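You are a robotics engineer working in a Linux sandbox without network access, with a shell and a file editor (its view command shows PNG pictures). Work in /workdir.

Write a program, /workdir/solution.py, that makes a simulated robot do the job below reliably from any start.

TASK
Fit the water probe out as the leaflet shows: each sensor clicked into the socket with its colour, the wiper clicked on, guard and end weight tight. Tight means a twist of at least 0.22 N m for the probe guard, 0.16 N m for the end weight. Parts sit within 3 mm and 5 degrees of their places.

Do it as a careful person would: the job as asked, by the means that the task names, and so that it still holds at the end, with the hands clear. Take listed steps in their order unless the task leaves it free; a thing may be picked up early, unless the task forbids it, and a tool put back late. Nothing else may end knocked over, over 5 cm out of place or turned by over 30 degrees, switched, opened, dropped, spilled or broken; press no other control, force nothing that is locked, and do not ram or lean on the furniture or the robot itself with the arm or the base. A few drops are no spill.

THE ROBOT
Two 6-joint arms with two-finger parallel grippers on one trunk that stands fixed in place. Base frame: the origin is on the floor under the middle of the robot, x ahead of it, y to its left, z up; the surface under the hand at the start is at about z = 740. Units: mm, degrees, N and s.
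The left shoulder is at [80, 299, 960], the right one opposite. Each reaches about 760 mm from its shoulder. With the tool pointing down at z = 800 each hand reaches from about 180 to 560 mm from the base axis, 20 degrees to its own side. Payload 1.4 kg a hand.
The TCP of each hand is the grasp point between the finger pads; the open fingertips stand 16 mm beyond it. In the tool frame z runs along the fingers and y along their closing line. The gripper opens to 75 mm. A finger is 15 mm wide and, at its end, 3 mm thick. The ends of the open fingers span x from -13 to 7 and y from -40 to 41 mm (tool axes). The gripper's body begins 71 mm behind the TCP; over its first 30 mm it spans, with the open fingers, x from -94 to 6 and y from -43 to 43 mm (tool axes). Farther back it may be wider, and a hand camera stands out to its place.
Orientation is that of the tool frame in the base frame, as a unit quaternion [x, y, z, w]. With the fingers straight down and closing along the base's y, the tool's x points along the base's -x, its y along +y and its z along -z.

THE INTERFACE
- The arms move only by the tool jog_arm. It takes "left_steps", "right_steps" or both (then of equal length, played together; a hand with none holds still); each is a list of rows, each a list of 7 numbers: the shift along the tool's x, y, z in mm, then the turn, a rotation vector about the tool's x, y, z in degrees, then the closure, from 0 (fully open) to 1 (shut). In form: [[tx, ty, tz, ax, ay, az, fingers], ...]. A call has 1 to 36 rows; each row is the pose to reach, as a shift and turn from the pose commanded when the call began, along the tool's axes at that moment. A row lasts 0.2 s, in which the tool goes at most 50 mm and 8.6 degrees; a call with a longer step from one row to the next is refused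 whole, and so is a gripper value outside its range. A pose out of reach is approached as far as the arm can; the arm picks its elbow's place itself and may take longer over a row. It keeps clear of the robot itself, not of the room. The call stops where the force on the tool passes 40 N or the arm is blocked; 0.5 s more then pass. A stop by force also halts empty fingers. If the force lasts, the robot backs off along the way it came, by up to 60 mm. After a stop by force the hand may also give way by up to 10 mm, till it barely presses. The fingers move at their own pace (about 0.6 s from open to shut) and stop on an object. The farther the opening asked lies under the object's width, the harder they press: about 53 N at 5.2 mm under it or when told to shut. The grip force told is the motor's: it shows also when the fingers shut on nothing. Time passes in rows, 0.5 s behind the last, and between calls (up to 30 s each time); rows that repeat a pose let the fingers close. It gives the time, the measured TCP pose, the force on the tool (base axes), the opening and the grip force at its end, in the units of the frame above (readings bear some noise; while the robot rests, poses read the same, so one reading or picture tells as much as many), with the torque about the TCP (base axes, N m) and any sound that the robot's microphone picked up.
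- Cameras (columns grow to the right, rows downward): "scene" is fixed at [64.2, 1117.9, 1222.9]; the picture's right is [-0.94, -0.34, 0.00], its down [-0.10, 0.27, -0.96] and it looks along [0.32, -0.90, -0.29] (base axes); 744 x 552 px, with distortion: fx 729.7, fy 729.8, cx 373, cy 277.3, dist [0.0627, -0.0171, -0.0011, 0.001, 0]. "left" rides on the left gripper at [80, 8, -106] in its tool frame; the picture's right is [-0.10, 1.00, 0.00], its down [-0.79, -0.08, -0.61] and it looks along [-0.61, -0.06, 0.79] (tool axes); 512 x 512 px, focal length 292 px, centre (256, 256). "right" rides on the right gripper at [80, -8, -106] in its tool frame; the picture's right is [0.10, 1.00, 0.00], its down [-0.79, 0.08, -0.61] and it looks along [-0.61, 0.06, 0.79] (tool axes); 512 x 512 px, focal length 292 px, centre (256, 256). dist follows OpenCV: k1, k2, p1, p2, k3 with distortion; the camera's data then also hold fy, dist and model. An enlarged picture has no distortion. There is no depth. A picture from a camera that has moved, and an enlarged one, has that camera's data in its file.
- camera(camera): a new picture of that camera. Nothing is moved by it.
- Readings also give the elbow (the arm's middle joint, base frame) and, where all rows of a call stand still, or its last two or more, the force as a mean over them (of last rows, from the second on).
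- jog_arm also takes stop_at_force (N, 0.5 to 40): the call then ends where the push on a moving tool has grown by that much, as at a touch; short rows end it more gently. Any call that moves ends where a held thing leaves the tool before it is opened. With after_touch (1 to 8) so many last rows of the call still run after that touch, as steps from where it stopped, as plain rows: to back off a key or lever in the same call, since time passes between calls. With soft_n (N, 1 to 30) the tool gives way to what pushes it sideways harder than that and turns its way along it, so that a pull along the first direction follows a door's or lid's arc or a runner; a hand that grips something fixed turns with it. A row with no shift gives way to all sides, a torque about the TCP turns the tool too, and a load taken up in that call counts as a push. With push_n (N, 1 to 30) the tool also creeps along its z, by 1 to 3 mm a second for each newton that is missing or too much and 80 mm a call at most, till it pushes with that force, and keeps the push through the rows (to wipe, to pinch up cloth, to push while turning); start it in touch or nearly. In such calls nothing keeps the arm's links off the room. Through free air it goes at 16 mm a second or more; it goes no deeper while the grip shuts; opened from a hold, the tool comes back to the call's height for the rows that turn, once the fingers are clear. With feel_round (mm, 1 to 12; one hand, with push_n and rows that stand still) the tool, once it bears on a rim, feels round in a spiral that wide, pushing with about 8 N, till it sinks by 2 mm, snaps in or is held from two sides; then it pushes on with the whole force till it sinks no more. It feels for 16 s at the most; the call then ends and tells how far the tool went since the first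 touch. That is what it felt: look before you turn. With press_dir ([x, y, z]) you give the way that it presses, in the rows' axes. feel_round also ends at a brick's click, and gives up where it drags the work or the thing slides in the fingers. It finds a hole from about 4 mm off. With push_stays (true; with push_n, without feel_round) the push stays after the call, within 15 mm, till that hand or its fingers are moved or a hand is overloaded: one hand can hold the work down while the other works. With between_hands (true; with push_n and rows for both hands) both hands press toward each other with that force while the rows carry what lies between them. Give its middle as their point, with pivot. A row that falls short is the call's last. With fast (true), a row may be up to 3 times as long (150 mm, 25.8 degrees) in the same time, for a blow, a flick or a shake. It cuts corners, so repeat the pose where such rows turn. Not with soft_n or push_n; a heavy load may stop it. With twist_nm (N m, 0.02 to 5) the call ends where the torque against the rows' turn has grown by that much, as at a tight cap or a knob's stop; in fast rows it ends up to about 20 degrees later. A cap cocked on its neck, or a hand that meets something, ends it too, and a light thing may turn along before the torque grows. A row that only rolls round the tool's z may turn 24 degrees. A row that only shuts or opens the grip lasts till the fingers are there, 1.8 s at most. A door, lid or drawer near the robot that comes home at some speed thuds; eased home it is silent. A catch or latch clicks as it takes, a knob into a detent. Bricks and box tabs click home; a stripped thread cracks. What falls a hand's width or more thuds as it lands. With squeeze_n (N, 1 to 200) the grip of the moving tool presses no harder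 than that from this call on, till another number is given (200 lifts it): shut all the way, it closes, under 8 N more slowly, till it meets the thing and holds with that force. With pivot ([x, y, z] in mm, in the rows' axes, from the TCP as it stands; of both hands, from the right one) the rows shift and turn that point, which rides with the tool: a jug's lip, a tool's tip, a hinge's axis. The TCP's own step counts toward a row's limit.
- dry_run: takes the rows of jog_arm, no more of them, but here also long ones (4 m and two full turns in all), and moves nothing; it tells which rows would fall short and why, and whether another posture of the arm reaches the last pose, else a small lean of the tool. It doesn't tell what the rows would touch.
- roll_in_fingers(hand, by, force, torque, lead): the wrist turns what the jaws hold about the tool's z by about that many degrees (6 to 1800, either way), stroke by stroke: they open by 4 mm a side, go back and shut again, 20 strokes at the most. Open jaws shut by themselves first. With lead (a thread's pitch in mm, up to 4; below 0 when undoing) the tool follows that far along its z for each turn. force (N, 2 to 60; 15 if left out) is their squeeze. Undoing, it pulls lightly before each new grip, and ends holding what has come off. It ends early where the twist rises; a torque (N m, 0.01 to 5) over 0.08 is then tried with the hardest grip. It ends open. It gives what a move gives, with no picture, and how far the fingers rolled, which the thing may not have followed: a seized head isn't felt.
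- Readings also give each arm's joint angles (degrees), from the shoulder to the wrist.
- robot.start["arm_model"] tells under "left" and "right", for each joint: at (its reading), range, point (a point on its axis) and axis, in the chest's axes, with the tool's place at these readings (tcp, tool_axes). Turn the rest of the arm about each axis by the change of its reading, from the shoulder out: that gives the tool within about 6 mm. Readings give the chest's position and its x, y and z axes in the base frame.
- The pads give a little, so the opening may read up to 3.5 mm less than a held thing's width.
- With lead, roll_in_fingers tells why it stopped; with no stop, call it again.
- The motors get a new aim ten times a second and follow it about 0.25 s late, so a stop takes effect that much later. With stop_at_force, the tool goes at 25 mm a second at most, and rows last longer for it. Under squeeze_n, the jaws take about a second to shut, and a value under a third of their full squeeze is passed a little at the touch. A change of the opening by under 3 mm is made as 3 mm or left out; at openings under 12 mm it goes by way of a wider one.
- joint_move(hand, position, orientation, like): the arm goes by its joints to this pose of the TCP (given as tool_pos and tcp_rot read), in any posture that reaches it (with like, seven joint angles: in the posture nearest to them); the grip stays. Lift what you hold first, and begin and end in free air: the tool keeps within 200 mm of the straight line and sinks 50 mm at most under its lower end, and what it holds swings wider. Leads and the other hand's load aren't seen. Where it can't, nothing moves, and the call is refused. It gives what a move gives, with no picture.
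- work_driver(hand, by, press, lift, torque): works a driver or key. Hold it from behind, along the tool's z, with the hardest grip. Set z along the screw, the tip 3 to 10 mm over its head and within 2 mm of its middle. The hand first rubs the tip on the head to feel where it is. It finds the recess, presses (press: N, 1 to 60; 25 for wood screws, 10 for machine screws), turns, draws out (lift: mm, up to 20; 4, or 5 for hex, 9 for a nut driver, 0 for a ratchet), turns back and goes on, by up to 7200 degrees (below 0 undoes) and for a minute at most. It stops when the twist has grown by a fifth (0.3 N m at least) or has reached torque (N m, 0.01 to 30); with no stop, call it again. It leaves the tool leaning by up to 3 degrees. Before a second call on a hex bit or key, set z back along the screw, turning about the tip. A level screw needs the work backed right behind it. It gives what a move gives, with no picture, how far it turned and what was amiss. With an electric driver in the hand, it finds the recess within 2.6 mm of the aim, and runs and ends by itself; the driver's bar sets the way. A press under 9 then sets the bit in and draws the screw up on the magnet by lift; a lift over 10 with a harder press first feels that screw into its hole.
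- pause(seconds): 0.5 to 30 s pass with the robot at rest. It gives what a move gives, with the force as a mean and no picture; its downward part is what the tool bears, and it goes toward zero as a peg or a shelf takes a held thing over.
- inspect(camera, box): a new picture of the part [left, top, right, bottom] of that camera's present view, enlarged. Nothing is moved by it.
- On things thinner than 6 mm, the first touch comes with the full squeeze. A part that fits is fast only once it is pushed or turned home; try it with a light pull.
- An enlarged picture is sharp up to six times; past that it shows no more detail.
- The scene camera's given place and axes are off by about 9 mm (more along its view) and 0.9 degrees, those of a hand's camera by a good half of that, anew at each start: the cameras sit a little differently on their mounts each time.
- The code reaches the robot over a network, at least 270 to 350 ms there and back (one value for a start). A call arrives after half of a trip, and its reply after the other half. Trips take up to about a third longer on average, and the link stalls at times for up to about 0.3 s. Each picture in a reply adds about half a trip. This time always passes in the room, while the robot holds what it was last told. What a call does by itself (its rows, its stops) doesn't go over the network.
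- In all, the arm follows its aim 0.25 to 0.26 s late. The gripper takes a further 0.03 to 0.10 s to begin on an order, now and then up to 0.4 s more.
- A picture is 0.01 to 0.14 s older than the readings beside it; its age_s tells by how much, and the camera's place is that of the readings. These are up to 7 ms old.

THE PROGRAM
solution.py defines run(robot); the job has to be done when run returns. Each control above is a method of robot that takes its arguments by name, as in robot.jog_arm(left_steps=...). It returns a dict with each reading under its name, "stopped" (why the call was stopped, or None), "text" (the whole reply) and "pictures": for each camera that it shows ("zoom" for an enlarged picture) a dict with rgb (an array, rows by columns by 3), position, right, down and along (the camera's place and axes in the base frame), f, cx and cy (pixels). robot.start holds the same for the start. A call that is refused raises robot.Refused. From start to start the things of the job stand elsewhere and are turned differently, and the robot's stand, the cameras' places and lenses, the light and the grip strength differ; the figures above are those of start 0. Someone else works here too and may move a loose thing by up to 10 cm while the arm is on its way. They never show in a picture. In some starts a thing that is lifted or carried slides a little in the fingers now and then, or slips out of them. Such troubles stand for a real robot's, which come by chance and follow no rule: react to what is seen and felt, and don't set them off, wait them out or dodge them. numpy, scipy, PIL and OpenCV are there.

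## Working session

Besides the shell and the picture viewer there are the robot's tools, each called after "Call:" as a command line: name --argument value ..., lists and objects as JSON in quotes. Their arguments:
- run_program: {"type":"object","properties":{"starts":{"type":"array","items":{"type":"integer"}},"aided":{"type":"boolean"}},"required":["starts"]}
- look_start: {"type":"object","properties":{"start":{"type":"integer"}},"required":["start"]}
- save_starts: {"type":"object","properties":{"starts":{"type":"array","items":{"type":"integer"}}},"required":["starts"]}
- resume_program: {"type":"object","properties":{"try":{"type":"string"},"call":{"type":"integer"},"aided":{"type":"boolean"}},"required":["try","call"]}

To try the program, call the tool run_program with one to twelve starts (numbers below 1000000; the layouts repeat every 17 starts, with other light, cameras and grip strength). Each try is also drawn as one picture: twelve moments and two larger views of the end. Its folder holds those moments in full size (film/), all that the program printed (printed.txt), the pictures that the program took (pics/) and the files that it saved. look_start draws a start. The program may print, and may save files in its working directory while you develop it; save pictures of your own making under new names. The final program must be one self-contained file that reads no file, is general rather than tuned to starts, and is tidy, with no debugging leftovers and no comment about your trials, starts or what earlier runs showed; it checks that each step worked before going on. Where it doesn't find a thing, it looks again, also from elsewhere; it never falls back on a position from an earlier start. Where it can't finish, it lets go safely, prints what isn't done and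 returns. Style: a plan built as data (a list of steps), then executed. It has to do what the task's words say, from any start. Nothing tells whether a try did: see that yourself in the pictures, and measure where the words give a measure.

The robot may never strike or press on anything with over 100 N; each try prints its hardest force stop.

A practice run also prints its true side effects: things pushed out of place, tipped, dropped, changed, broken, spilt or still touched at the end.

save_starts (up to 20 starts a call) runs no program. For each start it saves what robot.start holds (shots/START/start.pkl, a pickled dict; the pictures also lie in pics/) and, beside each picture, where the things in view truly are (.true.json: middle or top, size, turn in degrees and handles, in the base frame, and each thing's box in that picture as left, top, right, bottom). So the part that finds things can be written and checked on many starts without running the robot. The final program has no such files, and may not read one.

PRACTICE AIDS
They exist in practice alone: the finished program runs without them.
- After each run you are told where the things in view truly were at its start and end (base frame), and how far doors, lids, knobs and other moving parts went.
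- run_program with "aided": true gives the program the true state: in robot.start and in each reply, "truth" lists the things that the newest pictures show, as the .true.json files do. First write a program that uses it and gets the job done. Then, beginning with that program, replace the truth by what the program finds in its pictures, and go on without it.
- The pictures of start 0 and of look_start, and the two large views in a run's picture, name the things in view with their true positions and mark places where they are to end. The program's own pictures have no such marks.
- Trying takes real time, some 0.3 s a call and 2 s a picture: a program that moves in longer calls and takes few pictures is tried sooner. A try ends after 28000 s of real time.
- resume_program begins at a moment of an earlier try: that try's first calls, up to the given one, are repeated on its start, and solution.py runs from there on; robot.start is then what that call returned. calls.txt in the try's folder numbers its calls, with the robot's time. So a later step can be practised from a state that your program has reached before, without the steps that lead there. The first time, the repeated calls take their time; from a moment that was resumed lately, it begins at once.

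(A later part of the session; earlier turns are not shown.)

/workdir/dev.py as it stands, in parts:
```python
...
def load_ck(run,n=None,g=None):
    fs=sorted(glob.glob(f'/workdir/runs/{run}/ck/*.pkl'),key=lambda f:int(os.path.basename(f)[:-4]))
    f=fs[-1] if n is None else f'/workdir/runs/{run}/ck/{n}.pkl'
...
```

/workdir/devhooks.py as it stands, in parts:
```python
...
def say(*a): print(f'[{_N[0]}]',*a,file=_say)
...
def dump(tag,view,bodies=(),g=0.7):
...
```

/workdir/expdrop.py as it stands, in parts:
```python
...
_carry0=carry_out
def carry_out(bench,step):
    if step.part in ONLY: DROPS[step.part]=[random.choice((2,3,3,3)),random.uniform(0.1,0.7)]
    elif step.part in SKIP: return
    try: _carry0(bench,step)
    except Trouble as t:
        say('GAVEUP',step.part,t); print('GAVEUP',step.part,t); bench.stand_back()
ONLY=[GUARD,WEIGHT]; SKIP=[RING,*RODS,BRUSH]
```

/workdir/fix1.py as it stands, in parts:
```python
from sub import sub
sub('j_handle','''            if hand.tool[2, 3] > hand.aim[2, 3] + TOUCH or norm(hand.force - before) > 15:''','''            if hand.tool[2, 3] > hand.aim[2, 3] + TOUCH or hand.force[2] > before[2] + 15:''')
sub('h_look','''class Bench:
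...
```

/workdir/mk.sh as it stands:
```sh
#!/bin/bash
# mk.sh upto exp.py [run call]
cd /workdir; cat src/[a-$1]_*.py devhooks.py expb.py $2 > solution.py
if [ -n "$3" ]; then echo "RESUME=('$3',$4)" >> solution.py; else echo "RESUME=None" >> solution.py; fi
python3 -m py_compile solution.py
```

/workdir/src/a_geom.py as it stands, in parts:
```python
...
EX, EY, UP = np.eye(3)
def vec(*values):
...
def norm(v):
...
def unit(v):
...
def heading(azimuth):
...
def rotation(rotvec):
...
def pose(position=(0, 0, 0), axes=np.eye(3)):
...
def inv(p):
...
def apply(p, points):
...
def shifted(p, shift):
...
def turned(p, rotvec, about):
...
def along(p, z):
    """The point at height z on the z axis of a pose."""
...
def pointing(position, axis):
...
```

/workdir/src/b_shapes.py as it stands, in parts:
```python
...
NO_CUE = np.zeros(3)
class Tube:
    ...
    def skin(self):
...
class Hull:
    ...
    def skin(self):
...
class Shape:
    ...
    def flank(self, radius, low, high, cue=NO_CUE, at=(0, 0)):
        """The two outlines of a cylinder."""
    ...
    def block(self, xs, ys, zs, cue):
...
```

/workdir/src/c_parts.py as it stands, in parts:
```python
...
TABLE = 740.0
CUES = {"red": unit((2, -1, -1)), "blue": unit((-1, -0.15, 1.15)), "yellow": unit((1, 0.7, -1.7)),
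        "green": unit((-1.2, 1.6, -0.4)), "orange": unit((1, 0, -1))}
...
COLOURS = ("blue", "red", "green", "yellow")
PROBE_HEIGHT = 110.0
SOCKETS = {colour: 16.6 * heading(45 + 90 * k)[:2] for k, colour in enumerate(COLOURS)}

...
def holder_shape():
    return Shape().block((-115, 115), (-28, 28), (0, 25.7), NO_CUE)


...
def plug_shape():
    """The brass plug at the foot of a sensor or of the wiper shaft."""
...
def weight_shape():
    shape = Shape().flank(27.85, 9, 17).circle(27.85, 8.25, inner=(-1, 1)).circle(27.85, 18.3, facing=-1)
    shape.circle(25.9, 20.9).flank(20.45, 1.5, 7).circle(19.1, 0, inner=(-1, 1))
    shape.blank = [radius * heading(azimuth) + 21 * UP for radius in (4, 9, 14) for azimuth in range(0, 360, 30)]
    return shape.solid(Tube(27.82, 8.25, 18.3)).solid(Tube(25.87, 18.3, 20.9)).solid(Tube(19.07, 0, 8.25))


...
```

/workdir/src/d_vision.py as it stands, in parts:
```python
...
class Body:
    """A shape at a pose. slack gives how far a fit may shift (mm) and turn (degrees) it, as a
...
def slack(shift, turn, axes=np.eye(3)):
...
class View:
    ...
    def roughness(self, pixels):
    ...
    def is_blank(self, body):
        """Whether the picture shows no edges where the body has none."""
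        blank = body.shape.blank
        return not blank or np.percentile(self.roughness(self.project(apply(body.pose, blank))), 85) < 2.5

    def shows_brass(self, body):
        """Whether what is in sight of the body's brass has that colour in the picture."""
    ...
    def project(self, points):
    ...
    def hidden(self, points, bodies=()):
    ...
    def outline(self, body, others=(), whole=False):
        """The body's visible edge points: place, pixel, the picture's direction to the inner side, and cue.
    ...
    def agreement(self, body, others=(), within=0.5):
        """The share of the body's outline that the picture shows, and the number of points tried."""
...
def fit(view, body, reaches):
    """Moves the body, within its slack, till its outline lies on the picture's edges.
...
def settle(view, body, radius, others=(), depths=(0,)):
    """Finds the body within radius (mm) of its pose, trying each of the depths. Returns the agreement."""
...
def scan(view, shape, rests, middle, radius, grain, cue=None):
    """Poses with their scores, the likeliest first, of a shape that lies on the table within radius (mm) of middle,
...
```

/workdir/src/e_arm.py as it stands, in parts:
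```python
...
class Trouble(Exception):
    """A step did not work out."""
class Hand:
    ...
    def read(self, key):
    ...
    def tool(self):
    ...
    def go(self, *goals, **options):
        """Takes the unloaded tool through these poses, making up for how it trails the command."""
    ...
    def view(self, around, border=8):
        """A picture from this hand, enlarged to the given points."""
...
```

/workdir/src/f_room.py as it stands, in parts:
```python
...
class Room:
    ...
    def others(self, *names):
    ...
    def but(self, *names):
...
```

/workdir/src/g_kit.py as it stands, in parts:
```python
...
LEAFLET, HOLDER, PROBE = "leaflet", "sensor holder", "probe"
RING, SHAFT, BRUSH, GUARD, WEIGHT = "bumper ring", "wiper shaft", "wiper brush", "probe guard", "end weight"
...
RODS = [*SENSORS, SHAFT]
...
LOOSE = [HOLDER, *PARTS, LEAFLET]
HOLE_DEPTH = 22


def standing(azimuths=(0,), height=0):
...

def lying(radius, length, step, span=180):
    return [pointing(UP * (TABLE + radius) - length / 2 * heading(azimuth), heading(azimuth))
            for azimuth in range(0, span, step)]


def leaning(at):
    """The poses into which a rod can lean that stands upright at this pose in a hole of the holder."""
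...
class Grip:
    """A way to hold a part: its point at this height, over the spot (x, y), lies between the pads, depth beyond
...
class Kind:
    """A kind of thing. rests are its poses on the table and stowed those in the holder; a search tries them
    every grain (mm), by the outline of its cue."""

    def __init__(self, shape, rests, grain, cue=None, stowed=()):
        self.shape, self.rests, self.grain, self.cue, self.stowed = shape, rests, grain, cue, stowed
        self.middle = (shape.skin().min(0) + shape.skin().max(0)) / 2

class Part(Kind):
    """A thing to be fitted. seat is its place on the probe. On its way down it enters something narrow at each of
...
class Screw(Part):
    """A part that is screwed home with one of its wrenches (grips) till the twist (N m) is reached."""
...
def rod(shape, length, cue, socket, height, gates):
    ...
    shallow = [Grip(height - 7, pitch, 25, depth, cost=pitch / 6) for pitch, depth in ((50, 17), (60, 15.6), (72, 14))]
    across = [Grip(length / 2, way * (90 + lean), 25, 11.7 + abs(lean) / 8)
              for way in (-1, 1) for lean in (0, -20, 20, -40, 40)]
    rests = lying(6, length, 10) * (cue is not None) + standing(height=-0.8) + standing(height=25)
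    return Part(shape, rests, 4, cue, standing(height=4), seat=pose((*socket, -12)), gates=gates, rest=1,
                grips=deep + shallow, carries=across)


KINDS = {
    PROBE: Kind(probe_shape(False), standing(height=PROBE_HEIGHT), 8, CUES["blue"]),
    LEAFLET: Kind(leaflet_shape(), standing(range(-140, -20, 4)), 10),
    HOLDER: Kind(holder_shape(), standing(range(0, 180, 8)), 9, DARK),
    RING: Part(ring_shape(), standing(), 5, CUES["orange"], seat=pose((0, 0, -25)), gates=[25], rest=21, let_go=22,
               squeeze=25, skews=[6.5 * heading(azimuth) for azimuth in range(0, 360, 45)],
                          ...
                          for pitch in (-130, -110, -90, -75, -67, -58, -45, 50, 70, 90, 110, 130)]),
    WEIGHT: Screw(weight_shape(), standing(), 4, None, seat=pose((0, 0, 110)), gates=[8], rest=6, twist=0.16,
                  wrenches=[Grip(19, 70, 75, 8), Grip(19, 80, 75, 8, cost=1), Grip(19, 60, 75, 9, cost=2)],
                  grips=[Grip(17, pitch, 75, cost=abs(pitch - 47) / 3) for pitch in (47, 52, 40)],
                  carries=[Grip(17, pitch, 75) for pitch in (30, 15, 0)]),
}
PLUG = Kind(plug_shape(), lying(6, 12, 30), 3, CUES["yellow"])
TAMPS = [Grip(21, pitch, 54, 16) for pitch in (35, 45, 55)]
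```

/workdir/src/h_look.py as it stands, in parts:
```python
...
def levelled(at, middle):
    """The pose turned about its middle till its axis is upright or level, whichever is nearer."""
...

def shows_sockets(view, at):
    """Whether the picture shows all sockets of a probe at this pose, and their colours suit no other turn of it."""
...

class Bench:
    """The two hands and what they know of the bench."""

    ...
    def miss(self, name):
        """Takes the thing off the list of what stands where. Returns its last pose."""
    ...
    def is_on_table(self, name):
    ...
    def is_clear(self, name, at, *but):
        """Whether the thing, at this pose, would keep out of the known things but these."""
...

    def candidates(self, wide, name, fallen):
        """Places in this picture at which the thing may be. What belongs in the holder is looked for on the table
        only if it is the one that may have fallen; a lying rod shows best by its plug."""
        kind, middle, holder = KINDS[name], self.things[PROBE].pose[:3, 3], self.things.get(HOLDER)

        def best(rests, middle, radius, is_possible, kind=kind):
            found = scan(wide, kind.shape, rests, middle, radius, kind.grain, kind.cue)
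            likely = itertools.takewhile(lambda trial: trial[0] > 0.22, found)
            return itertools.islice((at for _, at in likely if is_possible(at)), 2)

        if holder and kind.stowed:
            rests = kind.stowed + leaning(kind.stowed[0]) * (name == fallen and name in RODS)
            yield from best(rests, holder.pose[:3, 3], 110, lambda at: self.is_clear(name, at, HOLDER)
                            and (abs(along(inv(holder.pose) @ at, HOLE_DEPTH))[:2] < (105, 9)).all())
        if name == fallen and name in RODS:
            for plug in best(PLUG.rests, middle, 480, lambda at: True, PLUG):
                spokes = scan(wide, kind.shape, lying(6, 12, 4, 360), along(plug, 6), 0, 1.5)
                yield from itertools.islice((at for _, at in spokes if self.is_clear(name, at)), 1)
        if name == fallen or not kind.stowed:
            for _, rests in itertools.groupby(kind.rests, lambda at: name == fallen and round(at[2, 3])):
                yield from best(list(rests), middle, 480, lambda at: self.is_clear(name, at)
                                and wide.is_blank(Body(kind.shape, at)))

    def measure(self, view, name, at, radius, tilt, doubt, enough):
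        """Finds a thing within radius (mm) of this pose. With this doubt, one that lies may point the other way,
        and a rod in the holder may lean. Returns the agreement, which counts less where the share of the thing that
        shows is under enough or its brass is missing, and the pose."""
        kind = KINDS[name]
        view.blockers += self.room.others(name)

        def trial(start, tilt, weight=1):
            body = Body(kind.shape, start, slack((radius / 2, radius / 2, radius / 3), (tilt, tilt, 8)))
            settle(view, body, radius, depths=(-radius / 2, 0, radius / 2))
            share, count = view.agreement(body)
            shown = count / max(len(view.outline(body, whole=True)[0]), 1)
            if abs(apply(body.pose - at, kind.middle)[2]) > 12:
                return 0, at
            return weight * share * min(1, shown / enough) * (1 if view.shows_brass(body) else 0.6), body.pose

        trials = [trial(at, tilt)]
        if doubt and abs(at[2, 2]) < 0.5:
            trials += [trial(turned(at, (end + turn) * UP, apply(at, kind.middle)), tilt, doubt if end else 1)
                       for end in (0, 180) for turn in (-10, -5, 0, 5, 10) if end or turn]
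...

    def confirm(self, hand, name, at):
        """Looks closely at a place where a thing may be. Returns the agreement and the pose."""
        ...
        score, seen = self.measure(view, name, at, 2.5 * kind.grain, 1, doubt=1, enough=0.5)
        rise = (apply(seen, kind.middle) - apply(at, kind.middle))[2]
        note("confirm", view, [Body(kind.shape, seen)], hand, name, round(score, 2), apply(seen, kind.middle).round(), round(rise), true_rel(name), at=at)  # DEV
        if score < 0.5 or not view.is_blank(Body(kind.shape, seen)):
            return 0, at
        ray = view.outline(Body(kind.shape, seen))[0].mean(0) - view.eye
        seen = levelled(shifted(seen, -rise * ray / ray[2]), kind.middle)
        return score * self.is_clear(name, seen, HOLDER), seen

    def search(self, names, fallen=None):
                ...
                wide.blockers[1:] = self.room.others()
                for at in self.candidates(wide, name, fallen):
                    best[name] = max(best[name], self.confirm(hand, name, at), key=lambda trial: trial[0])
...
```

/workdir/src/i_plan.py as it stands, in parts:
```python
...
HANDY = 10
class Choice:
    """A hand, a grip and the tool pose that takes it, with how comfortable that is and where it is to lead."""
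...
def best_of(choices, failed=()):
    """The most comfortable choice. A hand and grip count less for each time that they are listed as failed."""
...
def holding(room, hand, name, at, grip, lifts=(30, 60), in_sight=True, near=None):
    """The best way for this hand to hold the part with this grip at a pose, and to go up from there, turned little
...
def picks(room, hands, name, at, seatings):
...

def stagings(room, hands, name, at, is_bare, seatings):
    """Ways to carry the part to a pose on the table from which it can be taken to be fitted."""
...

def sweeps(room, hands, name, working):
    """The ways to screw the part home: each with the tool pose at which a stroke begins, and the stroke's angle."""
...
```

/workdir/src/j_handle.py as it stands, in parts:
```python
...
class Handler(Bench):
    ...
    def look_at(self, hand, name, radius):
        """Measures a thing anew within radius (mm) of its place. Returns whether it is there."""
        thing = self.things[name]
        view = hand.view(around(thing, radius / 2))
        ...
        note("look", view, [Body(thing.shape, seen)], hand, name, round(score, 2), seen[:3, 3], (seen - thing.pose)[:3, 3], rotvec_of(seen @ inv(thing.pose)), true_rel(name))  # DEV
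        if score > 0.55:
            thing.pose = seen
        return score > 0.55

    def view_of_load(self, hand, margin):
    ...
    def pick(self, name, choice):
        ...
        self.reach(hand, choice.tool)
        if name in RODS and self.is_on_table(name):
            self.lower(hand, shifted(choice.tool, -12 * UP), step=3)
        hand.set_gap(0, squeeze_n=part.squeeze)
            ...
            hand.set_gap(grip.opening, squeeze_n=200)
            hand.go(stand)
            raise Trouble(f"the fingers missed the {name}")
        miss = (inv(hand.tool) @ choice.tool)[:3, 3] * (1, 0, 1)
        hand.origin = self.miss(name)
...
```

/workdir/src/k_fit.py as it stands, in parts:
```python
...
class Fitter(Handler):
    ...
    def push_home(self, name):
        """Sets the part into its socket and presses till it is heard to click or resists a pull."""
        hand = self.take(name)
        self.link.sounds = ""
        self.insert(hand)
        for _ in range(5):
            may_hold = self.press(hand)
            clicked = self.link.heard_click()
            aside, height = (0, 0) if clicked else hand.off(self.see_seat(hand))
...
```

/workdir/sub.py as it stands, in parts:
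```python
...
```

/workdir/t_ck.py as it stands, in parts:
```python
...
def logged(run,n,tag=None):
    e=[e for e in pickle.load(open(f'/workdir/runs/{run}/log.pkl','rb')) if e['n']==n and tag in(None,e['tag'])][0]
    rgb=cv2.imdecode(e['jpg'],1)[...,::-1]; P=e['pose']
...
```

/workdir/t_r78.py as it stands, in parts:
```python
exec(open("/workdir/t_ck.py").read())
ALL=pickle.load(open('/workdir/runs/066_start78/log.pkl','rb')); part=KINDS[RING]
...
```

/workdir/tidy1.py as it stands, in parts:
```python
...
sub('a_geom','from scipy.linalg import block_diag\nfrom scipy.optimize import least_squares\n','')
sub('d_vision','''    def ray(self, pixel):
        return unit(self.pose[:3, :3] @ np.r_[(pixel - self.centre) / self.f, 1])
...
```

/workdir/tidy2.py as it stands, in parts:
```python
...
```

View /tmp/m.png

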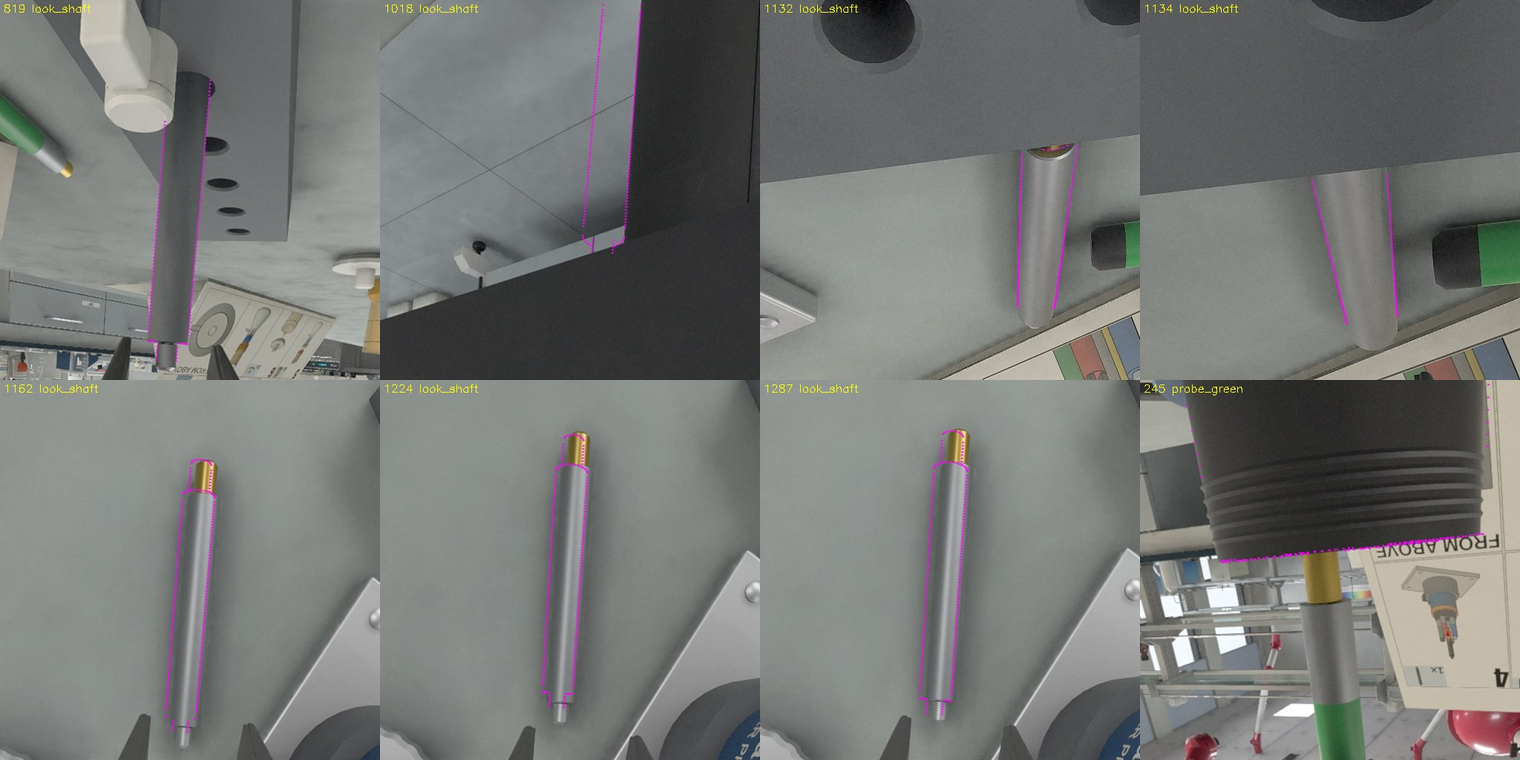

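```bash
cd /workdir && for d in runs/06[3-6]_*; do t=$(grep -E 'Trying|Stopped|Not done' $d/printed.txt | sed 's/Trying again: the //; s/\.$//' | uniq -c | awk '{$1=$1"x"; print}' | tr '\n' ';' | cut -c1-230); [ -n "$t" ] && echo "${d:5} $t"; done; ls -d runs/06[3-6]_* | wc -l
```

```text
063_start57 1x bumper ring is not on the probe;4x bumper ring is nowhere to be seen;1x Stopped: the bumper ring is nowhere to be seen;1x Not done: bumper ring, blue sensor, red sensor, green sensor, yellow sensor, wiper shaft, wiper brush, pr
063_start61 1x probe guard is not where it was;1x probe guard slipped out of the fingers;
063_start64 1x blue sensor has not clicked in;
063_start65 5x green sensor has not clicked in;1x Stopped: the green sensor has not clicked in;1x Not done: green sensor, wiper shaft, wiper brush, probe guard, end weight;
063_start66 1x bumper ring is not on the probe;4x bumper ring is nowhere to be seen;1x Stopped: the bumper ring is nowhere to be seen;1x Not done: bumper ring, blue sensor, red sensor, green sensor, yellow sensor, wiper shaft, wiper brush, pr
064_start57 4x bumper ring is stuck on the neck;
064_start65 5x green sensor has not clicked in;1x Stopped: the green sensor has not clicked in;1x Not done: green sensor, wiper shaft, wiper brush, probe guard, end weight;
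065_start65 1x probe guard is not where it was;1x end weight slipped out of the fingers;
065_start70 1x bumper ring is not where it was;
065_start72 1x end weight slipped out of the fingers;
065_start75 1x blue sensor has not clicked in;5x probe is not to be made out;1x Stopped: the probe is not to be made out;1x Not done: probe guard, end weight;
066_start75 1x probe guard slipped out of the fingers;
066_start76 1x wiper shaft slipped out of the fingers;4x wiper shaft has not clicked in;1x Stopped: the wiper shaft does not go in;1x Not done: wiper shaft, wiper brush, probe guard, end weight;
066_start78 1x bumper ring is not where it was;4x bumper ring is not to be made out in the fingers;1x red sensor has not clicked in;
066_start83 1x wiper brush is not where it was;
37
```

```bash
cd /workdir && python3 - <<'E'
from sub import sub
sub('d_vision','''        """Whether the picture shows no edges where the body has none."""
        blank = body.shape.blank
        return not blank or np.percentile(self.roughness(self.project(apply(body.pose, blank))), 85) < 2.5
''','''        """Whether the picture shows no edges where the body has none."""
        points = apply(body.pose, np.reshape(body.shape.blank, (-1, 3)))
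        points = points[~self.hidden(points, [body])]
        return not len(points) or np.percentile(self.roughness(self.project(points)), 85) < 2.5
''')
sub('c_parts','''    shape.circle(25.9, 20.9).flank(20.45, 1.5, 7).circle(19.1, 0, inner=(-1, 1))
    shape.blank = [radius * heading(azimuth) + 21 * UP for radius in (4, 9, 14) for azimuth in range(0, 360, 30)]
''','''    shape.circle(25.9, 20.9).flank(20.45, 1.5, 7).circle(19.1, 0, inner=(-1, 1))
    shape.blank = [radius * heading(azimuth) + z * UP
                   for radius in (4, 9, 14) for azimuth in range(0, 360, 30) for z in (-0.1, 21)]
''')
sub('g_kit','''def lying(radius, length, step, span=180):
    return [pointing(UP * (TABLE + radius) - length / 2 * heading(azimuth), heading(azimuth))
            for azimuth in range(0, span, step)]
''','''def lying(height, length, step, span=180):
    return [pointing(UP * (TABLE + height) - length / 2 * heading(azimuth), heading(azimuth))
            for azimuth in range(0, span, step)]


def upside_down(height):
    return [pose(UP * (TABLE + height), rotation(180 * EX))]
''')
sub('g_kit','''    """A kind of thing. rests are its poses on the table and stowed those in the holder; a search tries them
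    every grain (mm), by the outline of its cue."""

    def __init__(self, shape, rests, grain, cue=None, stowed=()):
        self.shape, self.rests, self.grain, self.cue, self.stowed = shape, rests, grain, cue, stowed
''','''    """A kind of thing. rests are its poses on the table, stowed those in the holder and spilt those after a fall;
    a search tries them every grain (mm), by the outline of its cue."""

    def __init__(self, shape, rests, grain, cue=None, stowed=(), spilt=()):
        self.shape, self.grain, self.cue = shape, grain, cue
        self.rests, self.stowed, self.spilt = rests, stowed, list(spilt)
''')
sub('g_kit','''    across = [Grip(length / 2, way * (90 + lean), 25, 11.7 + abs(lean) / 8)
              for way in (-1, 1) for lean in (0, -20, 20, -40, 40)]
    rests = lying(6, length, 10) * (cue is not None) + standing(height=-0.8) + standing(height=25)
    return Part(shape, rests, 4, cue, standing(height=4), seat=pose((*socket, -12)), gates=gates, rest=1,
                grips=deep + shallow, carries=across)
''','''    across = [Grip(place, way * (90 + lean), 21, 11.7 + abs(lean) / 8, cost=abs(place - length / 2) / 4)
              for place in (length / 2, 19, length - 15) for way in (-1, 1) for lean in (0, -20, 20, -40, 40)]
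    spilt = [] if cue is None else lying(6, length, 10) + standing(height=-0.8)
    return Part(shape, [], 4, cue, standing(height=4), spilt, seat=pose((*socket, -12)), gates=gates, rest=1,
                grips=deep + shallow, carries=across)
''')
sub('g_kit','''    WEIGHT: Screw(weight_shape(), standing(), 4, None, seat=pose((0, 0, 110)), gates=[8], rest=6, twist=0.16,
''','''    WEIGHT: Screw(weight_shape(), standing(), 4, None, (), upside_down(20.9) + lying(27.85, 21, 20, 360),
                  seat=pose((0, 0, 110)), gates=[8], rest=6, twist=0.16,
''')
sub('g_kit','''                  grips=[Grip(17, pitch, 75, cost=abs(pitch - 47) / 3) for pitch in (47, 52, 40)],
                  carries=[Grip(17, pitch, 75) for pitch in (30, 15, 0)]),
''','''                  grips=[Grip(17, pitch, 75, cost=abs(pitch - 47) / 3) for pitch in (47, 52, 40, 60, 70)],
                  carries=[Grip(17, pitch, 75) for pitch in (30, 15, 0)]
                  + [Grip(10, -pitch, 75) for pitch in (90, 110, 130, 136)]),
''')
sub('g_kit','''PLUG = Kind(plug_shape(), lying(6, 12, 30), 3, CUES["yellow"])
''','')
sub('g_kit','''HOLE_DEPTH = 22
''','''HOLDER_HEIGHT, HOLE_DEPTH = 25.7, 22
''')
sub('h_look','''class Bench:
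''','''def by_plug(view, shape, middle, radius, height):
    """The likeliest poses of a rod that lies or stands this high over the table, with its brass plug within radius
    (mm) of middle."""
    rests = lying(height + 6, 12, 3, 360) + standing(height=height - 0.8)
    plugs = scan(view, plug_shape(), rests[:60:10], middle, radius, 3, CUES["yellow"])
    return [at for score, plug in itertools.islice(plugs, 2) if score > 0.3
            for _, at in itertools.islice(scan(view, shape, rests, along(plug, 6), 0, 1.2), 1)]


class Bench:
''')
s=open('src/h_look.py').read()
a=s.index('    def candidates(self'); b=s.index('    def confirm(self')
s=s[:a]+'''    def candidates(self, wide, name, fallen):
        """Places in this picture at which the thing, which may have fallen, could be."""
        kind, middle, holder = KINDS[name], self.things[PROBE].pose[:3, 3], self.things.get(HOLDER)

        def best(rests, middle, radius, is_possible):
            found = scan(wide, kind.shape, rests, middle, radius, kind.grain, kind.cue)
            likely = itertools.takewhile(lambda trial: trial[0] > 0.22, found)
            return itertools.islice((at for _, at in likely if is_possible(at)), 2)

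        def is_over_holder(at, height, limits):
            return self.is_clear(name, at, HOLDER) and (abs(along(inv(holder.pose) @ at, height))[:2] < limits).all()

        if holder and kind.stowed:
            rests = kind.stowed + leaning(kind.stowed[0]) * (fallen and name in RODS)
            yield from best(rests, holder.pose[:3, 3], 110, lambda at: is_over_holder(at, HOLE_DEPTH, (105, 9)))
        if holder and fallen and name in RODS:
            yield from (at for at in by_plug(wide, kind.shape, holder.pose[:3, 3], 160, HOLDER_HEIGHT)
                        if is_over_holder(at, kind.middle[2], (118, 31)))
            yield from (at for at in by_plug(wide, kind.shape, middle, 480, 0) if self.is_clear(name, at))
        for _, rests in itertools.groupby(kind.rests + kind.spilt * fallen, lambda at: fallen and round(at[2, 3])):
            yield from best(list(rests), middle, 480, lambda at: self.is_clear(name, at)
                            and wide.is_blank(Body(kind.shape, at)))

    def measure(self, view, name, at, radius, tilt, doubt, enough):
        """Finds a thing within radius (mm) of this pose. With this doubt, one that lies may point the other way,
        and a rod in the holder may lean. Returns the agreement, which counts less where the share of the thing that
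        shows is under enough or its brass is missing, and the pose."""
        kind, lies = KINDS[name], abs(at[2, 2]) < 0.5
        view.blockers += self.room.others(name)

        def trial(start, tilt, weight=1, within=radius):
            body = Body(kind.shape, start, slack((radius / 2, radius / 2, radius / 3), (tilt, tilt, 8)))
            settle(view, body, within, depths=(-radius / 2, 0, radius / 2))
            share, count = view.agreement(body)
            shown = count / max(len(view.outline(body, whole=True)[0]), 1)
            if abs(apply(body.pose - at, kind.middle)[2]) > 12:
                return 0, at
            return weight * share * min(1, shown / enough) * (1 if view.shows_brass(body) else 0.6), body.pose

        trials = [trial(at, tilt)]
        if lies and name in RODS:
            starts = by_plug(view, kind.shape, apply(at, kind.middle), 60, at[2, 3] - TABLE - 6)
            trials += [trial(start, tilt, within=1) for start in starts]
        if lies and doubt:
            trials += [trial(turned(at, (end + turn) * UP, apply(at, kind.middle)), tilt, doubt if end else 1)
                       for end in (0, 180) for turn in (-10, -5, 0, 5, 10) if end or turn]
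        elif doubt and name in RODS and trials[0][0] < 0.88:
            trials += [trial(lean, 2.5, 0.92) for lean in leaning(levelled(at, HOLE_DEPTH * UP))]
        return max(trials, key=lambda trial: trial[0])

'''+s[b:]
s=s.replace("self.candidates(wide, name, fallen):","self.candidates(wide, name, name == fallen):")
open('src/h_look.py','w').write(s)
sub('c_parts','''    return Shape().block((-115, 115), (-28, 28), (0, 25.7), NO_CUE)''','''    return Shape().block((-115, 115), (-28, 28), (0, HOLDER_HEIGHT), NO_CUE)''')
sub('g_kit','''HOLDER_HEIGHT, HOLE_DEPTH = 25.7, 22
''','''HOLE_DEPTH = 22
''')
sub('c_parts','''PROBE_HEIGHT = 110.0
''','''PROBE_HEIGHT, HOLDER_HEIGHT = 110.0, 25.7
''')
s=open('src/i_plan.py').read()
a=s.index('def stagings('); b=s.index('def sweeps(')
s=s[:a]+'''def on_side(part, at, tool):
    """The pose in which a part that is upside down rests when this tool has tipped it back by a quarter turn."""
    at = turned(at, 90 * np.sign(tool[2, 0]) * -unit(tool[:3, 1] * (1, 1, 0)), apply(at, part.middle))
    return shifted(at, UP * (TABLE - apply(at, part.shape.skin())[:, 2].min()))


def stagings(room, hands, name, at, is_bare, seatings):
    """Ways to carry the part to a pose on the table from which it can be taken to be fitted."""
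    carries = [holding(room, hand, name, at, grip) for hand in hands for grip in KINDS[name].carries]
    carries = sorted((carry for carry in carries if carry.ease > 0), key=lambda carry: carry.grip.cost - carry.ease)
    if not carries:
        return
    rest = on_side(KINDS[name], at, carries[0].tool) if at[2, 2] < -0.5 else at
    for place, effort in free_places(room, name, rest, is_bare):
        onward = best_of(picks(room, hands, name, place, seatings))
        if onward is None or onward.ease < HANDY:
            continue
        for carry in carries[:12]:
            tools = [shifted(place @ inv(at) @ carry.tool, lift * UP) for lift in (0, 30, 60)]
            ease = min(room.but(name).ease(carry.hand, tools, carry.grip.opening).min(), carry.ease, 1.4 * onward.ease)
            if ease > 0:
                yield Choice(ease * (1 - (carry.grip.cost + effort) / 50), carry.hand, carry.grip, carry.tool, place)


'''+s[b:]
open('src/i_plan.py','w').write(s)
E
grep -n -A6 'def pitched\|def pointing' src/a_geom.py
cat > /tmp/t3.py <<'E'
exec(open("/workdir/t_ck.py").read())
for run,ns in (('069_start87',(1132,1134,1162,1224,1287)),('068_start76',(457,459,480,549))):
    B=load(run,max(int(f.split('/')[-1][:-4]) for f in glob.glob(f'/workdir/runs/{run}/ck/*.pkl') if int(f.split('/')[-1][:-4])<ns[0]))
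    for n in ns:
        v,e=logged(run,n,'look'); t0=_time.time(); t=e['T']['wiper shaft']; c=vec(*t['centre']); at=pointing(c-51*heading(t['yaw']),heading(t['yaw']))
        if at[:3,2]@e['poses'][0][:3,2]<0: at=pointing(c+51*heading(t['yaw']),-heading(t['yaw']))
        s,P=B.measure(v,SHAFT,at,25,1.5,0.92,0.28)
        print(n,e['score'],'->',round(s,2),(apply(P,(0,0,51))-c).round(1),P[2,2].round(2),round(_time.time()-t0,1))
for run in ('070_start96','070_start97'):
    B=load(run,max(int(f.split('/')[-1][:-4]) for f in glob.glob(f'/workdir/runs/{run}/ck/*.pkl')))
    for e in pickle.load(open(f'/workdir/runs/{run}/log.pkl','rb'))[-150:]:
        if e['name']==WEIGHT and e['tag'] in('look','confirm') and e['score']>0.45:
            v,e=logged(run,e['n'],e['tag']); c=vec(*e['T']['end weight']['centre']); P=e['poses'][0]
            if norm(P[:3,3]-c)>25: continue
            at=shifted(upside_down(20.9)[0],P[:3,3]*(1,1,0)); s,Q=B.measure(v,WEIGHT,at,10,1,1,0.5)
            print(e['n'],e['tag'],e['score'],'->',round(s,2),(Q[:3,3]-at[:3,3]).round(1),v.is_blank(Body(KINDS[WEIGHT].shape,Q)),v.is_blank(Body(KINDS[WEIGHT].shape,P)))
    B.things.pop(GUARD,None); B.things[WEIGHT]=Body(KINDS[WEIGHT].shape,at); t0=_time.time(); se={}
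    W=list(itertools.islice(stagings(B.room,B.hands,WEIGHT,at,lambda p:(p[:,0]>250)&(abs(p[:,1])<500),se),40))
    for w in sorted(W,key=lambda w:-w.ease)[:3]:
        o=best_of(picks(B.room,B.hands,WEIGHT,w.goal,se)); print(w.hand.name,KINDS[WEIGHT].carries.index(w.grip),round(w.ease),w.goal[:3,3],w.goal[:3,2],o.hand.name,KINDS[WEIGHT].carries.index(o.grip),round(o.ease))
    print(len(W),round(_time.time()-t0))
E
python3 /tmp/t3.py
```

```text
109:def pointing(position, axis):
110-    return pose(position, rotation(swing(UP, axis)))
111-
112-
113:def pitched(position, azimuth, pitch):
114-    """A tool pose with a level closing line, the fingers raised from straight down toward the azimuth."""
115-    z = heading(azimuth) * np.sin(np.radians(pitch)) - UP * np.cos(np.radians(pitch))
116-    y = heading(azimuth + 90)
117-    return pose(position, np.column_stack([np.cross(y, z), y, z]))
118-
1132 0.88 -> 0.46 [-21.3  -7.6  -9.8] 0.0 2.4
1134 0.94 -> 0.63 [-3.2  4.1 -8.3] 0.0 2.6
1162 0.5 -> 0.45 [-6.  -5.9 11.2] -0.01 2.9
1224 0.53 -> 0.55 [-8.4  3.5 -9.6] 0.0 2.9
1287 0.48 -> 0.41 [-6.5  0.  -2.9] -0.01 2.9
457 0.61 -> 0.6 [-10.    1.1  -5.4] -0.01 2.9
459 0.84 -> 0.37 [22.9 -3.5 -0.2] 0.01 3.3
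480 0.94 -> 0.65 [-19.8  -2.   -2.6] -0.0 2.8
549 0.78 -> 0.9 [-16.9  -3.2  -6.8] -0.02 2.9
606 look 0.5 -> 0.85 [ 0.4  0.2 -0.3] True True
654 confirm 0.63 -> 0.89 [ 2.4  0.5 -1.9] True True
678 confirm 0.5 -> 0.75 [ 0.6  0.2 -2. ] True True
699 look 0.54 -> 0.86 [-0.1 -0.2 -1.5] True True
746 confirm 0.62 -> 0.86 [ 2.9  0.6 -2.2] True True
769 confirm 0.54 -> 0.79 [12.9  9.5 -0.7] True True
791 look 0.51 -> 0.89 [-1.1 -0.5 -1. ] True True
838 confirm 0.68 -> 0.89 [ 3.2  0.8 -2.9] True True
862 confirm 0.47 -> 0.71 [ 3.7  3.1 -2. ] True True
884 look 0.52 -> 0.86 [ 0.1 -0.1 -0.3] True True
right 10 23 [ 460.42 -159.76  767.4 ] [-0.34  0.94  0.  ] right 1 18
right 10 22 [ 403.27 -140.12  767.4 ] [ 0.34 -0.94  0.  ] right 0 22
right 10 22 [ 403.27 -190.12  767.4 ] [ 0.34 -0.94  0.  ] right 1 20
40 3
740 look 0.49 -> 0.76 [-1.9 -0.2 -1. ] True True
779 confirm 0.48 -> 0.82 [11.7  1.6 -3.5] True True
784 confirm 0.63 -> 0.92 [ 3.   0.  -2.8] True True
791 confirm 0.53 -> 0.9 [ 5.7 -7.9 -4.8] True True
805 confirm 0.49 -> 0.32 [-0.   0.3  9.2] True True
829 look 0.51 -> 0.76 [-0.   0.3 -1.6] True True
875 confirm 0.6 -> 0.88 [ 2.3 -0.  -3.2] True True
883 confirm 0.53 -> 0.89 [ 0.3 -0.3 -5.3] True True
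899 confirm 0.51 -> 0.7 [13.1  6.4 -1.3] True True
922 look 0.49 -> 0.78 [-0.3  0.1 -1.2] True True
960 confirm 0.56 -> 0.82 [11.3  2.9 -3.7] True True
967 confirm 0.65 -> 0.9 [ 3.8 -0.  -3.9] True True
right 10 26 [ 424.31 -227.39  767.4 ] [-0.17  0.98  0.  ] right 0 21
right 10 25 [ 470.68 -206.81  767.4 ] [ 0.17 -0.98  0.  ] right 0 20
right 10 24 [ 474.31 -227.39  767.4 ] [-0.17  0.98  0.  ] right 1 19
40 3
```

```bash
cd /workdir && cat > /tmp/t4.py <<'E'
exec(open("/workdir/t_ck.py").read())
os.system('rm -rf dbg')
for run,ns in (('069_start87',(1162,1224)),('068_start76',(459,480))):
    for n in ns:
        v,e=logged(run,n,'look'); P=levelled(e['poses'][0],vec(0,0,51)); P=shifted(P,(746-P[2,3])*UP); sh=KINDS[SHAFT].shape
        rests = lying(6, 12, 3, 360)
        pl=list(itertools.islice(scan(v, plug_shape(), rests[:60:10], apply(P,(0,0,51)), 60, 3, CUES["yellow"]),2))
        S=by_plug(v,sh,apply(P,(0,0,51)),60,0); print(n,[round(s,2) for s,_ in pl],len(S)); _N[0]=n
        if S:
            b=Body(sh,S[0],slack((12,12,8),(1.5,1.5,8))); s=settle(v,b,1,depths=(-12,0,12)); print(s,b.pose[:3,3]-S[0][:3,3],v.shows_brass(b))
            dump('a',v,[Body(sh,S[0])]); dump('b',v,[b])
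E
python3 /tmp/t4.py; python3 mont.py /tmp/m.png 4 380 /tmp/ckw/dbg/*
```

```text
1162 [0.68] 1
0.44651162790697674 [-0.83 -5.55 11.4 ] True
1224 [0.81] 1
0.5398230088495575 [-2.76  3.24 -9.45] True
459 [1.0] 1
0.8252427184466019 [ 2.18  0.34 -1.55] True
480 [0.82] 1
0.6428571428571429 [-0.7   0.2   1.16] True
```

View /tmp/m.png

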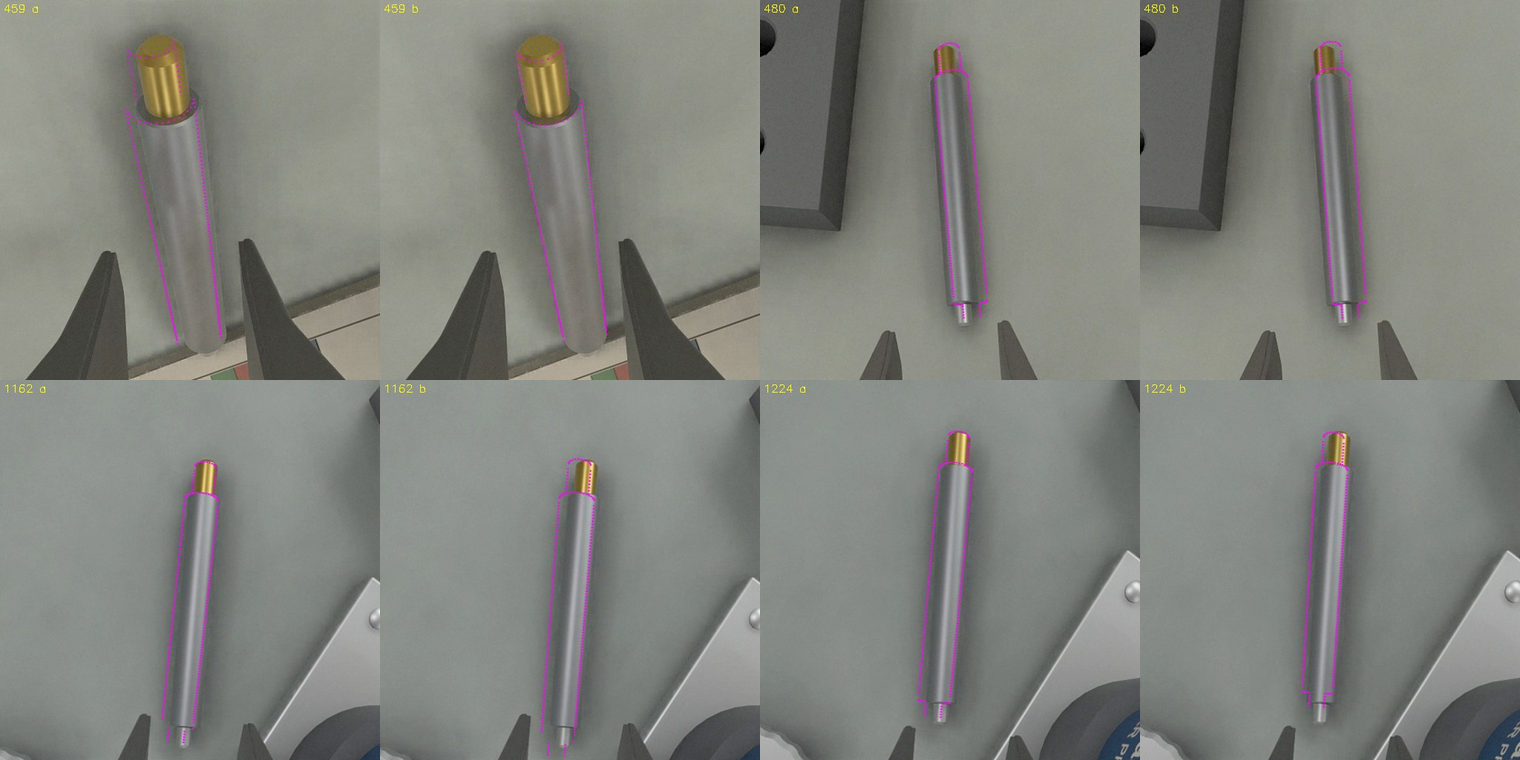

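```bash
cd /workdir && cat > /tmp/t4.py <<'E'
exec(open("/workdir/t_ck.py").read())
os.system('rm -rf dbg')
def by_plug(view, shape, middle, radius, height):
    rests = lying(height + 6, 12, 1, 360) + standing(height=height - 0.8)
    plugs = scan(view, plug_shape(), rests[:180:30], middle, radius, 3, CUES["yellow"])
    out=[]
    for score, plug in itertools.islice(plugs, 2):
        if score>0.3:
            plug=next(scan(view, plug_shape(), rests[:360:30], along(plug,6), 0, 0.8, CUES["yellow"]))[1]
            out+=[at for _, at in itertools.islice(scan(view, shape, rests, along(plug, 6), 0, G), 1)]
    return out
for run,ns in (('069_start87',(1132,1162,1224,1287)),('068_start76',(457,459,480,549))):
    for n in ns:
        v,e=logged(run,n,'look'); P=levelled(e['poses'][0],vec(0,0,51)); P=shifted(P,(746-P[2,3])*UP); sh=KINDS[SHAFT].shape
        if n==549: P=shifted(P,(v.eye-P[:3,3])*(1,1,0)*0.3)
        G=0.25; t0=_time.time()
        S=by_plug(v,sh,apply(P,(0,0,51)),60,0); _N[0]=n
        if S:
            b=Body(sh,S[0],slack((1,1,1),(.5,.5,1))); s0=v.agreement(b)[0]; fit(v,b,(0.7,0.5,0.4)); s=v.agreement(b)[0]; print(n,round(s0,2),round(s,2),b.pose[:3,3]-S[0][:3,3],round(_time.time()-t0,1))
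            dump('b',v,[b])
E
python3 /tmp/t4.py; python3 mont.py /tmp/m.png 4 380 /tmp/ckw/dbg/*
```

```text
1132 0.44 0.55 [-0.44 -0.26 -0.68] 1.3
1162 0.35 0.39 [ 0.12  0.21 -0.23] 0.7
1224 0.51 0.48 [-0.76 -0.18  0.17] 0.7
1287 0.33 0.36 [ 0.1   0.18 -0.  ] 0.8
457 0.45 0.5 [-0.34 -0.06 -0.28] 1.5
459 0.79 0.8 [ 0.66 -0.55 -1.13] 0.8
480 0.84 0.82 [ 0.13 -0.39 -1.02] 0.7
549 0.76 0.92 [ 0.11 -0.03 -1.47] 0.8
```

View /tmp/m.png

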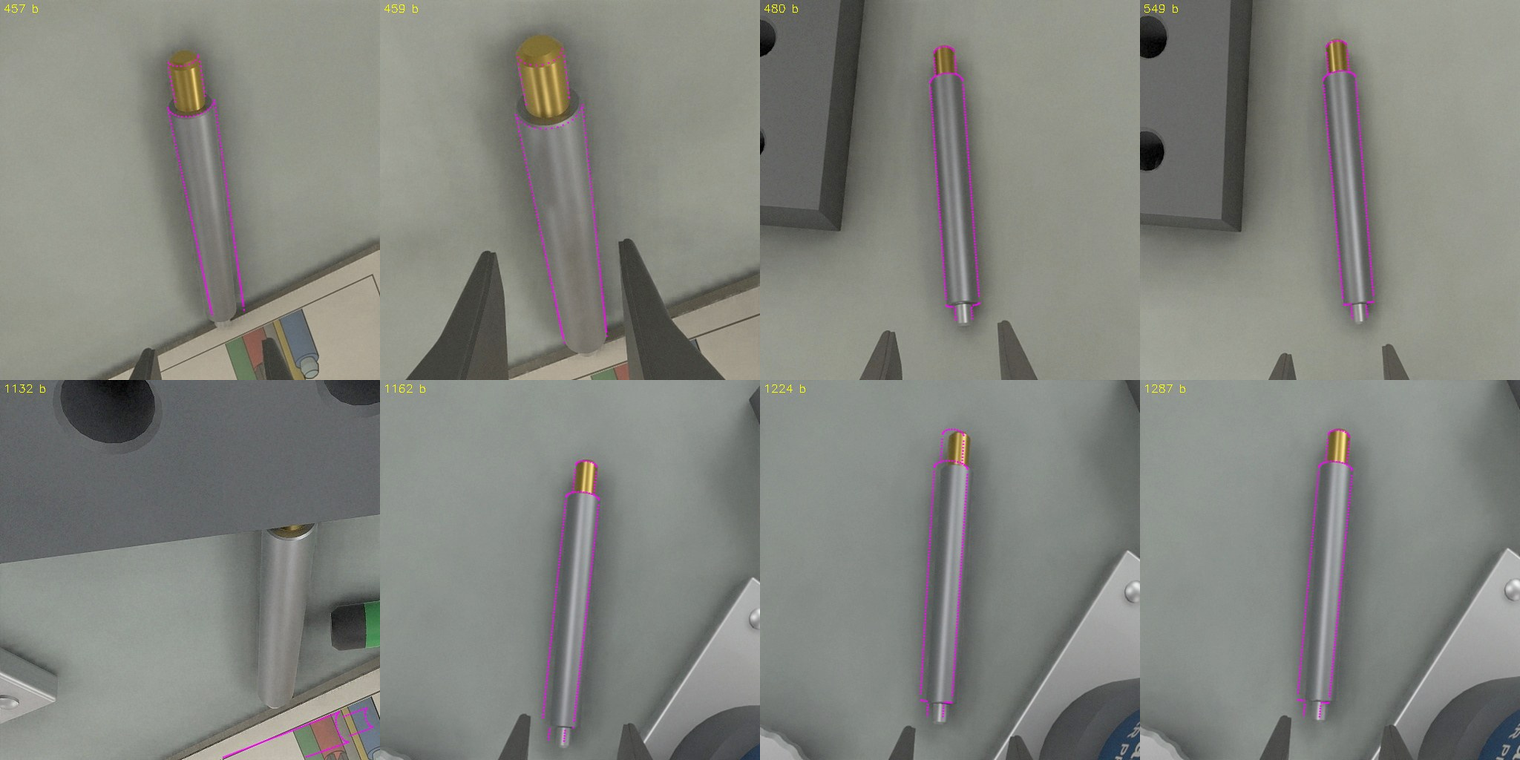

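```bash
cd /workdir && python3 - <<'E'
from sub import sub
sub('h_look','''        if lies and name in RODS:
            starts = by_plug(view, kind.shape, apply(at, kind.middle), 60, at[2, 3] - TABLE - 6)
            trials += [trial(start, tilt, within=1) for start in starts]
        if lies and doubt:
''','''        if doubt and abs(at[2, 2]) < 0.5:
''')
sub('h_look','''        kind, lies = KINDS[name], abs(at[2, 2]) < 0.5
''','''        kind = KINDS[name]
''')
sub('h_look','''weight=1, within=radius):''','''weight=1):''')
sub('h_look','''settle(view, body, within, depths''','''settle(view, body, radius, depths''')
sub('h_look','''        rise = (apply(seen, kind.middle) - apply(at, kind.middle))[2]
''','''        rise = (apply(seen, kind.middle) - apply(at, kind.middle))[2]  # DEV
''')
sub('h_look','''        ray = view.outline(Body(kind.shape, seen))[0].mean(0) - view.eye
        seen = levelled(shifted(seen, -rise * ray / ray[2]), kind.middle)
''','''        seen = at_height_of(at, seen, kind, view)
''')
sub('h_look','''def shows_sockets(''','''def at_height_of(at, seen, kind, view):
    """The pose seen, levelled and moved along the line of sight till it is as high as the pose at."""
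    ray = view.outline(Body(kind.shape, seen))[0].mean(0) - view.eye
    return levelled(shifted(seen, apply(at - seen, kind.middle)[2] * ray / ray[2]), kind.middle)


def shows_sockets(''')
sub('j_handle','''        """Measures a thing anew within radius (mm) of its place. Returns whether it is there."""''','''        """Measures a thing anew within radius (mm) of its place. Returns whether it is there.
        The outline of a lying shaft is faint against its shadow, and does not tell its height."""''')
sub('j_handle','''        if score > 0.55:
            thing.pose = seen
        return score > 0.55
''','''        if name == SHAFT and abs(seen[2, 2]) < 0.5 and score > 0.35:
            score, seen = score + 0.15, at_height_of(thing.pose, seen, KINDS[name], view)
        if score > 0.55:
            thing.pose = seen
        return score > 0.55
''')
sub('j_handle','''        if name in RODS and self.is_on_table(name):
''','''        if name in RODS and abs(self.things[name].pose[2, 2]) < 0.5:
''')
sub('j_handle','''            hand.go(stand)
            raise Trouble''','''            hand.go(stand)
            self.miss(name)
            raise Trouble''')
sub('k_fit','''            self.link.sounds = ""
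        raise Trouble(f"the {name} has not clicked in")''','''            self.link.sounds = ""
        if hand.load in RODS and aside < 2 and height < 5:
            self.failed.append((hand, hand.grip))
            self.let_go(hand, hand.load_pose)
        raise Trouble(f"the {name} has not clicked in")''')
sub('k_fit','''        """Sets the part into its socket and presses till it is heard to click or resists a pull."""''','''        """Sets the part into its socket and presses till it is heard to click or resists a pull.
        A rod that does neither is left standing there, to be gripped anew."""''')
E
sed -i 's/^ONLY=.*/ONLY=[SHAFT,GUARD,WEIGHT]; SKIP=[]/; s/random.choice((2,3,3,3))/3/' expdrop.py && python3 - <<'E'
s=open('/workdir/expdrop.py').read()
s=s.replace("    try: _carry0(bench,step)\n    except Trouble as t:\n        say('GAVEUP',step.part,t); print('GAVEUP',step.part,t); bench.stand_back()\n","    if step.part==BRUSH and SHAFT not in bench.fitted or step.part==WEIGHT and GUARD not in bench.fitted: return\n    try: _carry0(bench,step)\n    except Trouble as t:\n        say('GAVEUP',step.part,t); print('GAVEUP',step.part,t); bench.stand_back()\n")
open('/workdir/expdrop.py','w').write(s)
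E
./mk.sh l expdrop.py
```

```text
(no output)
```

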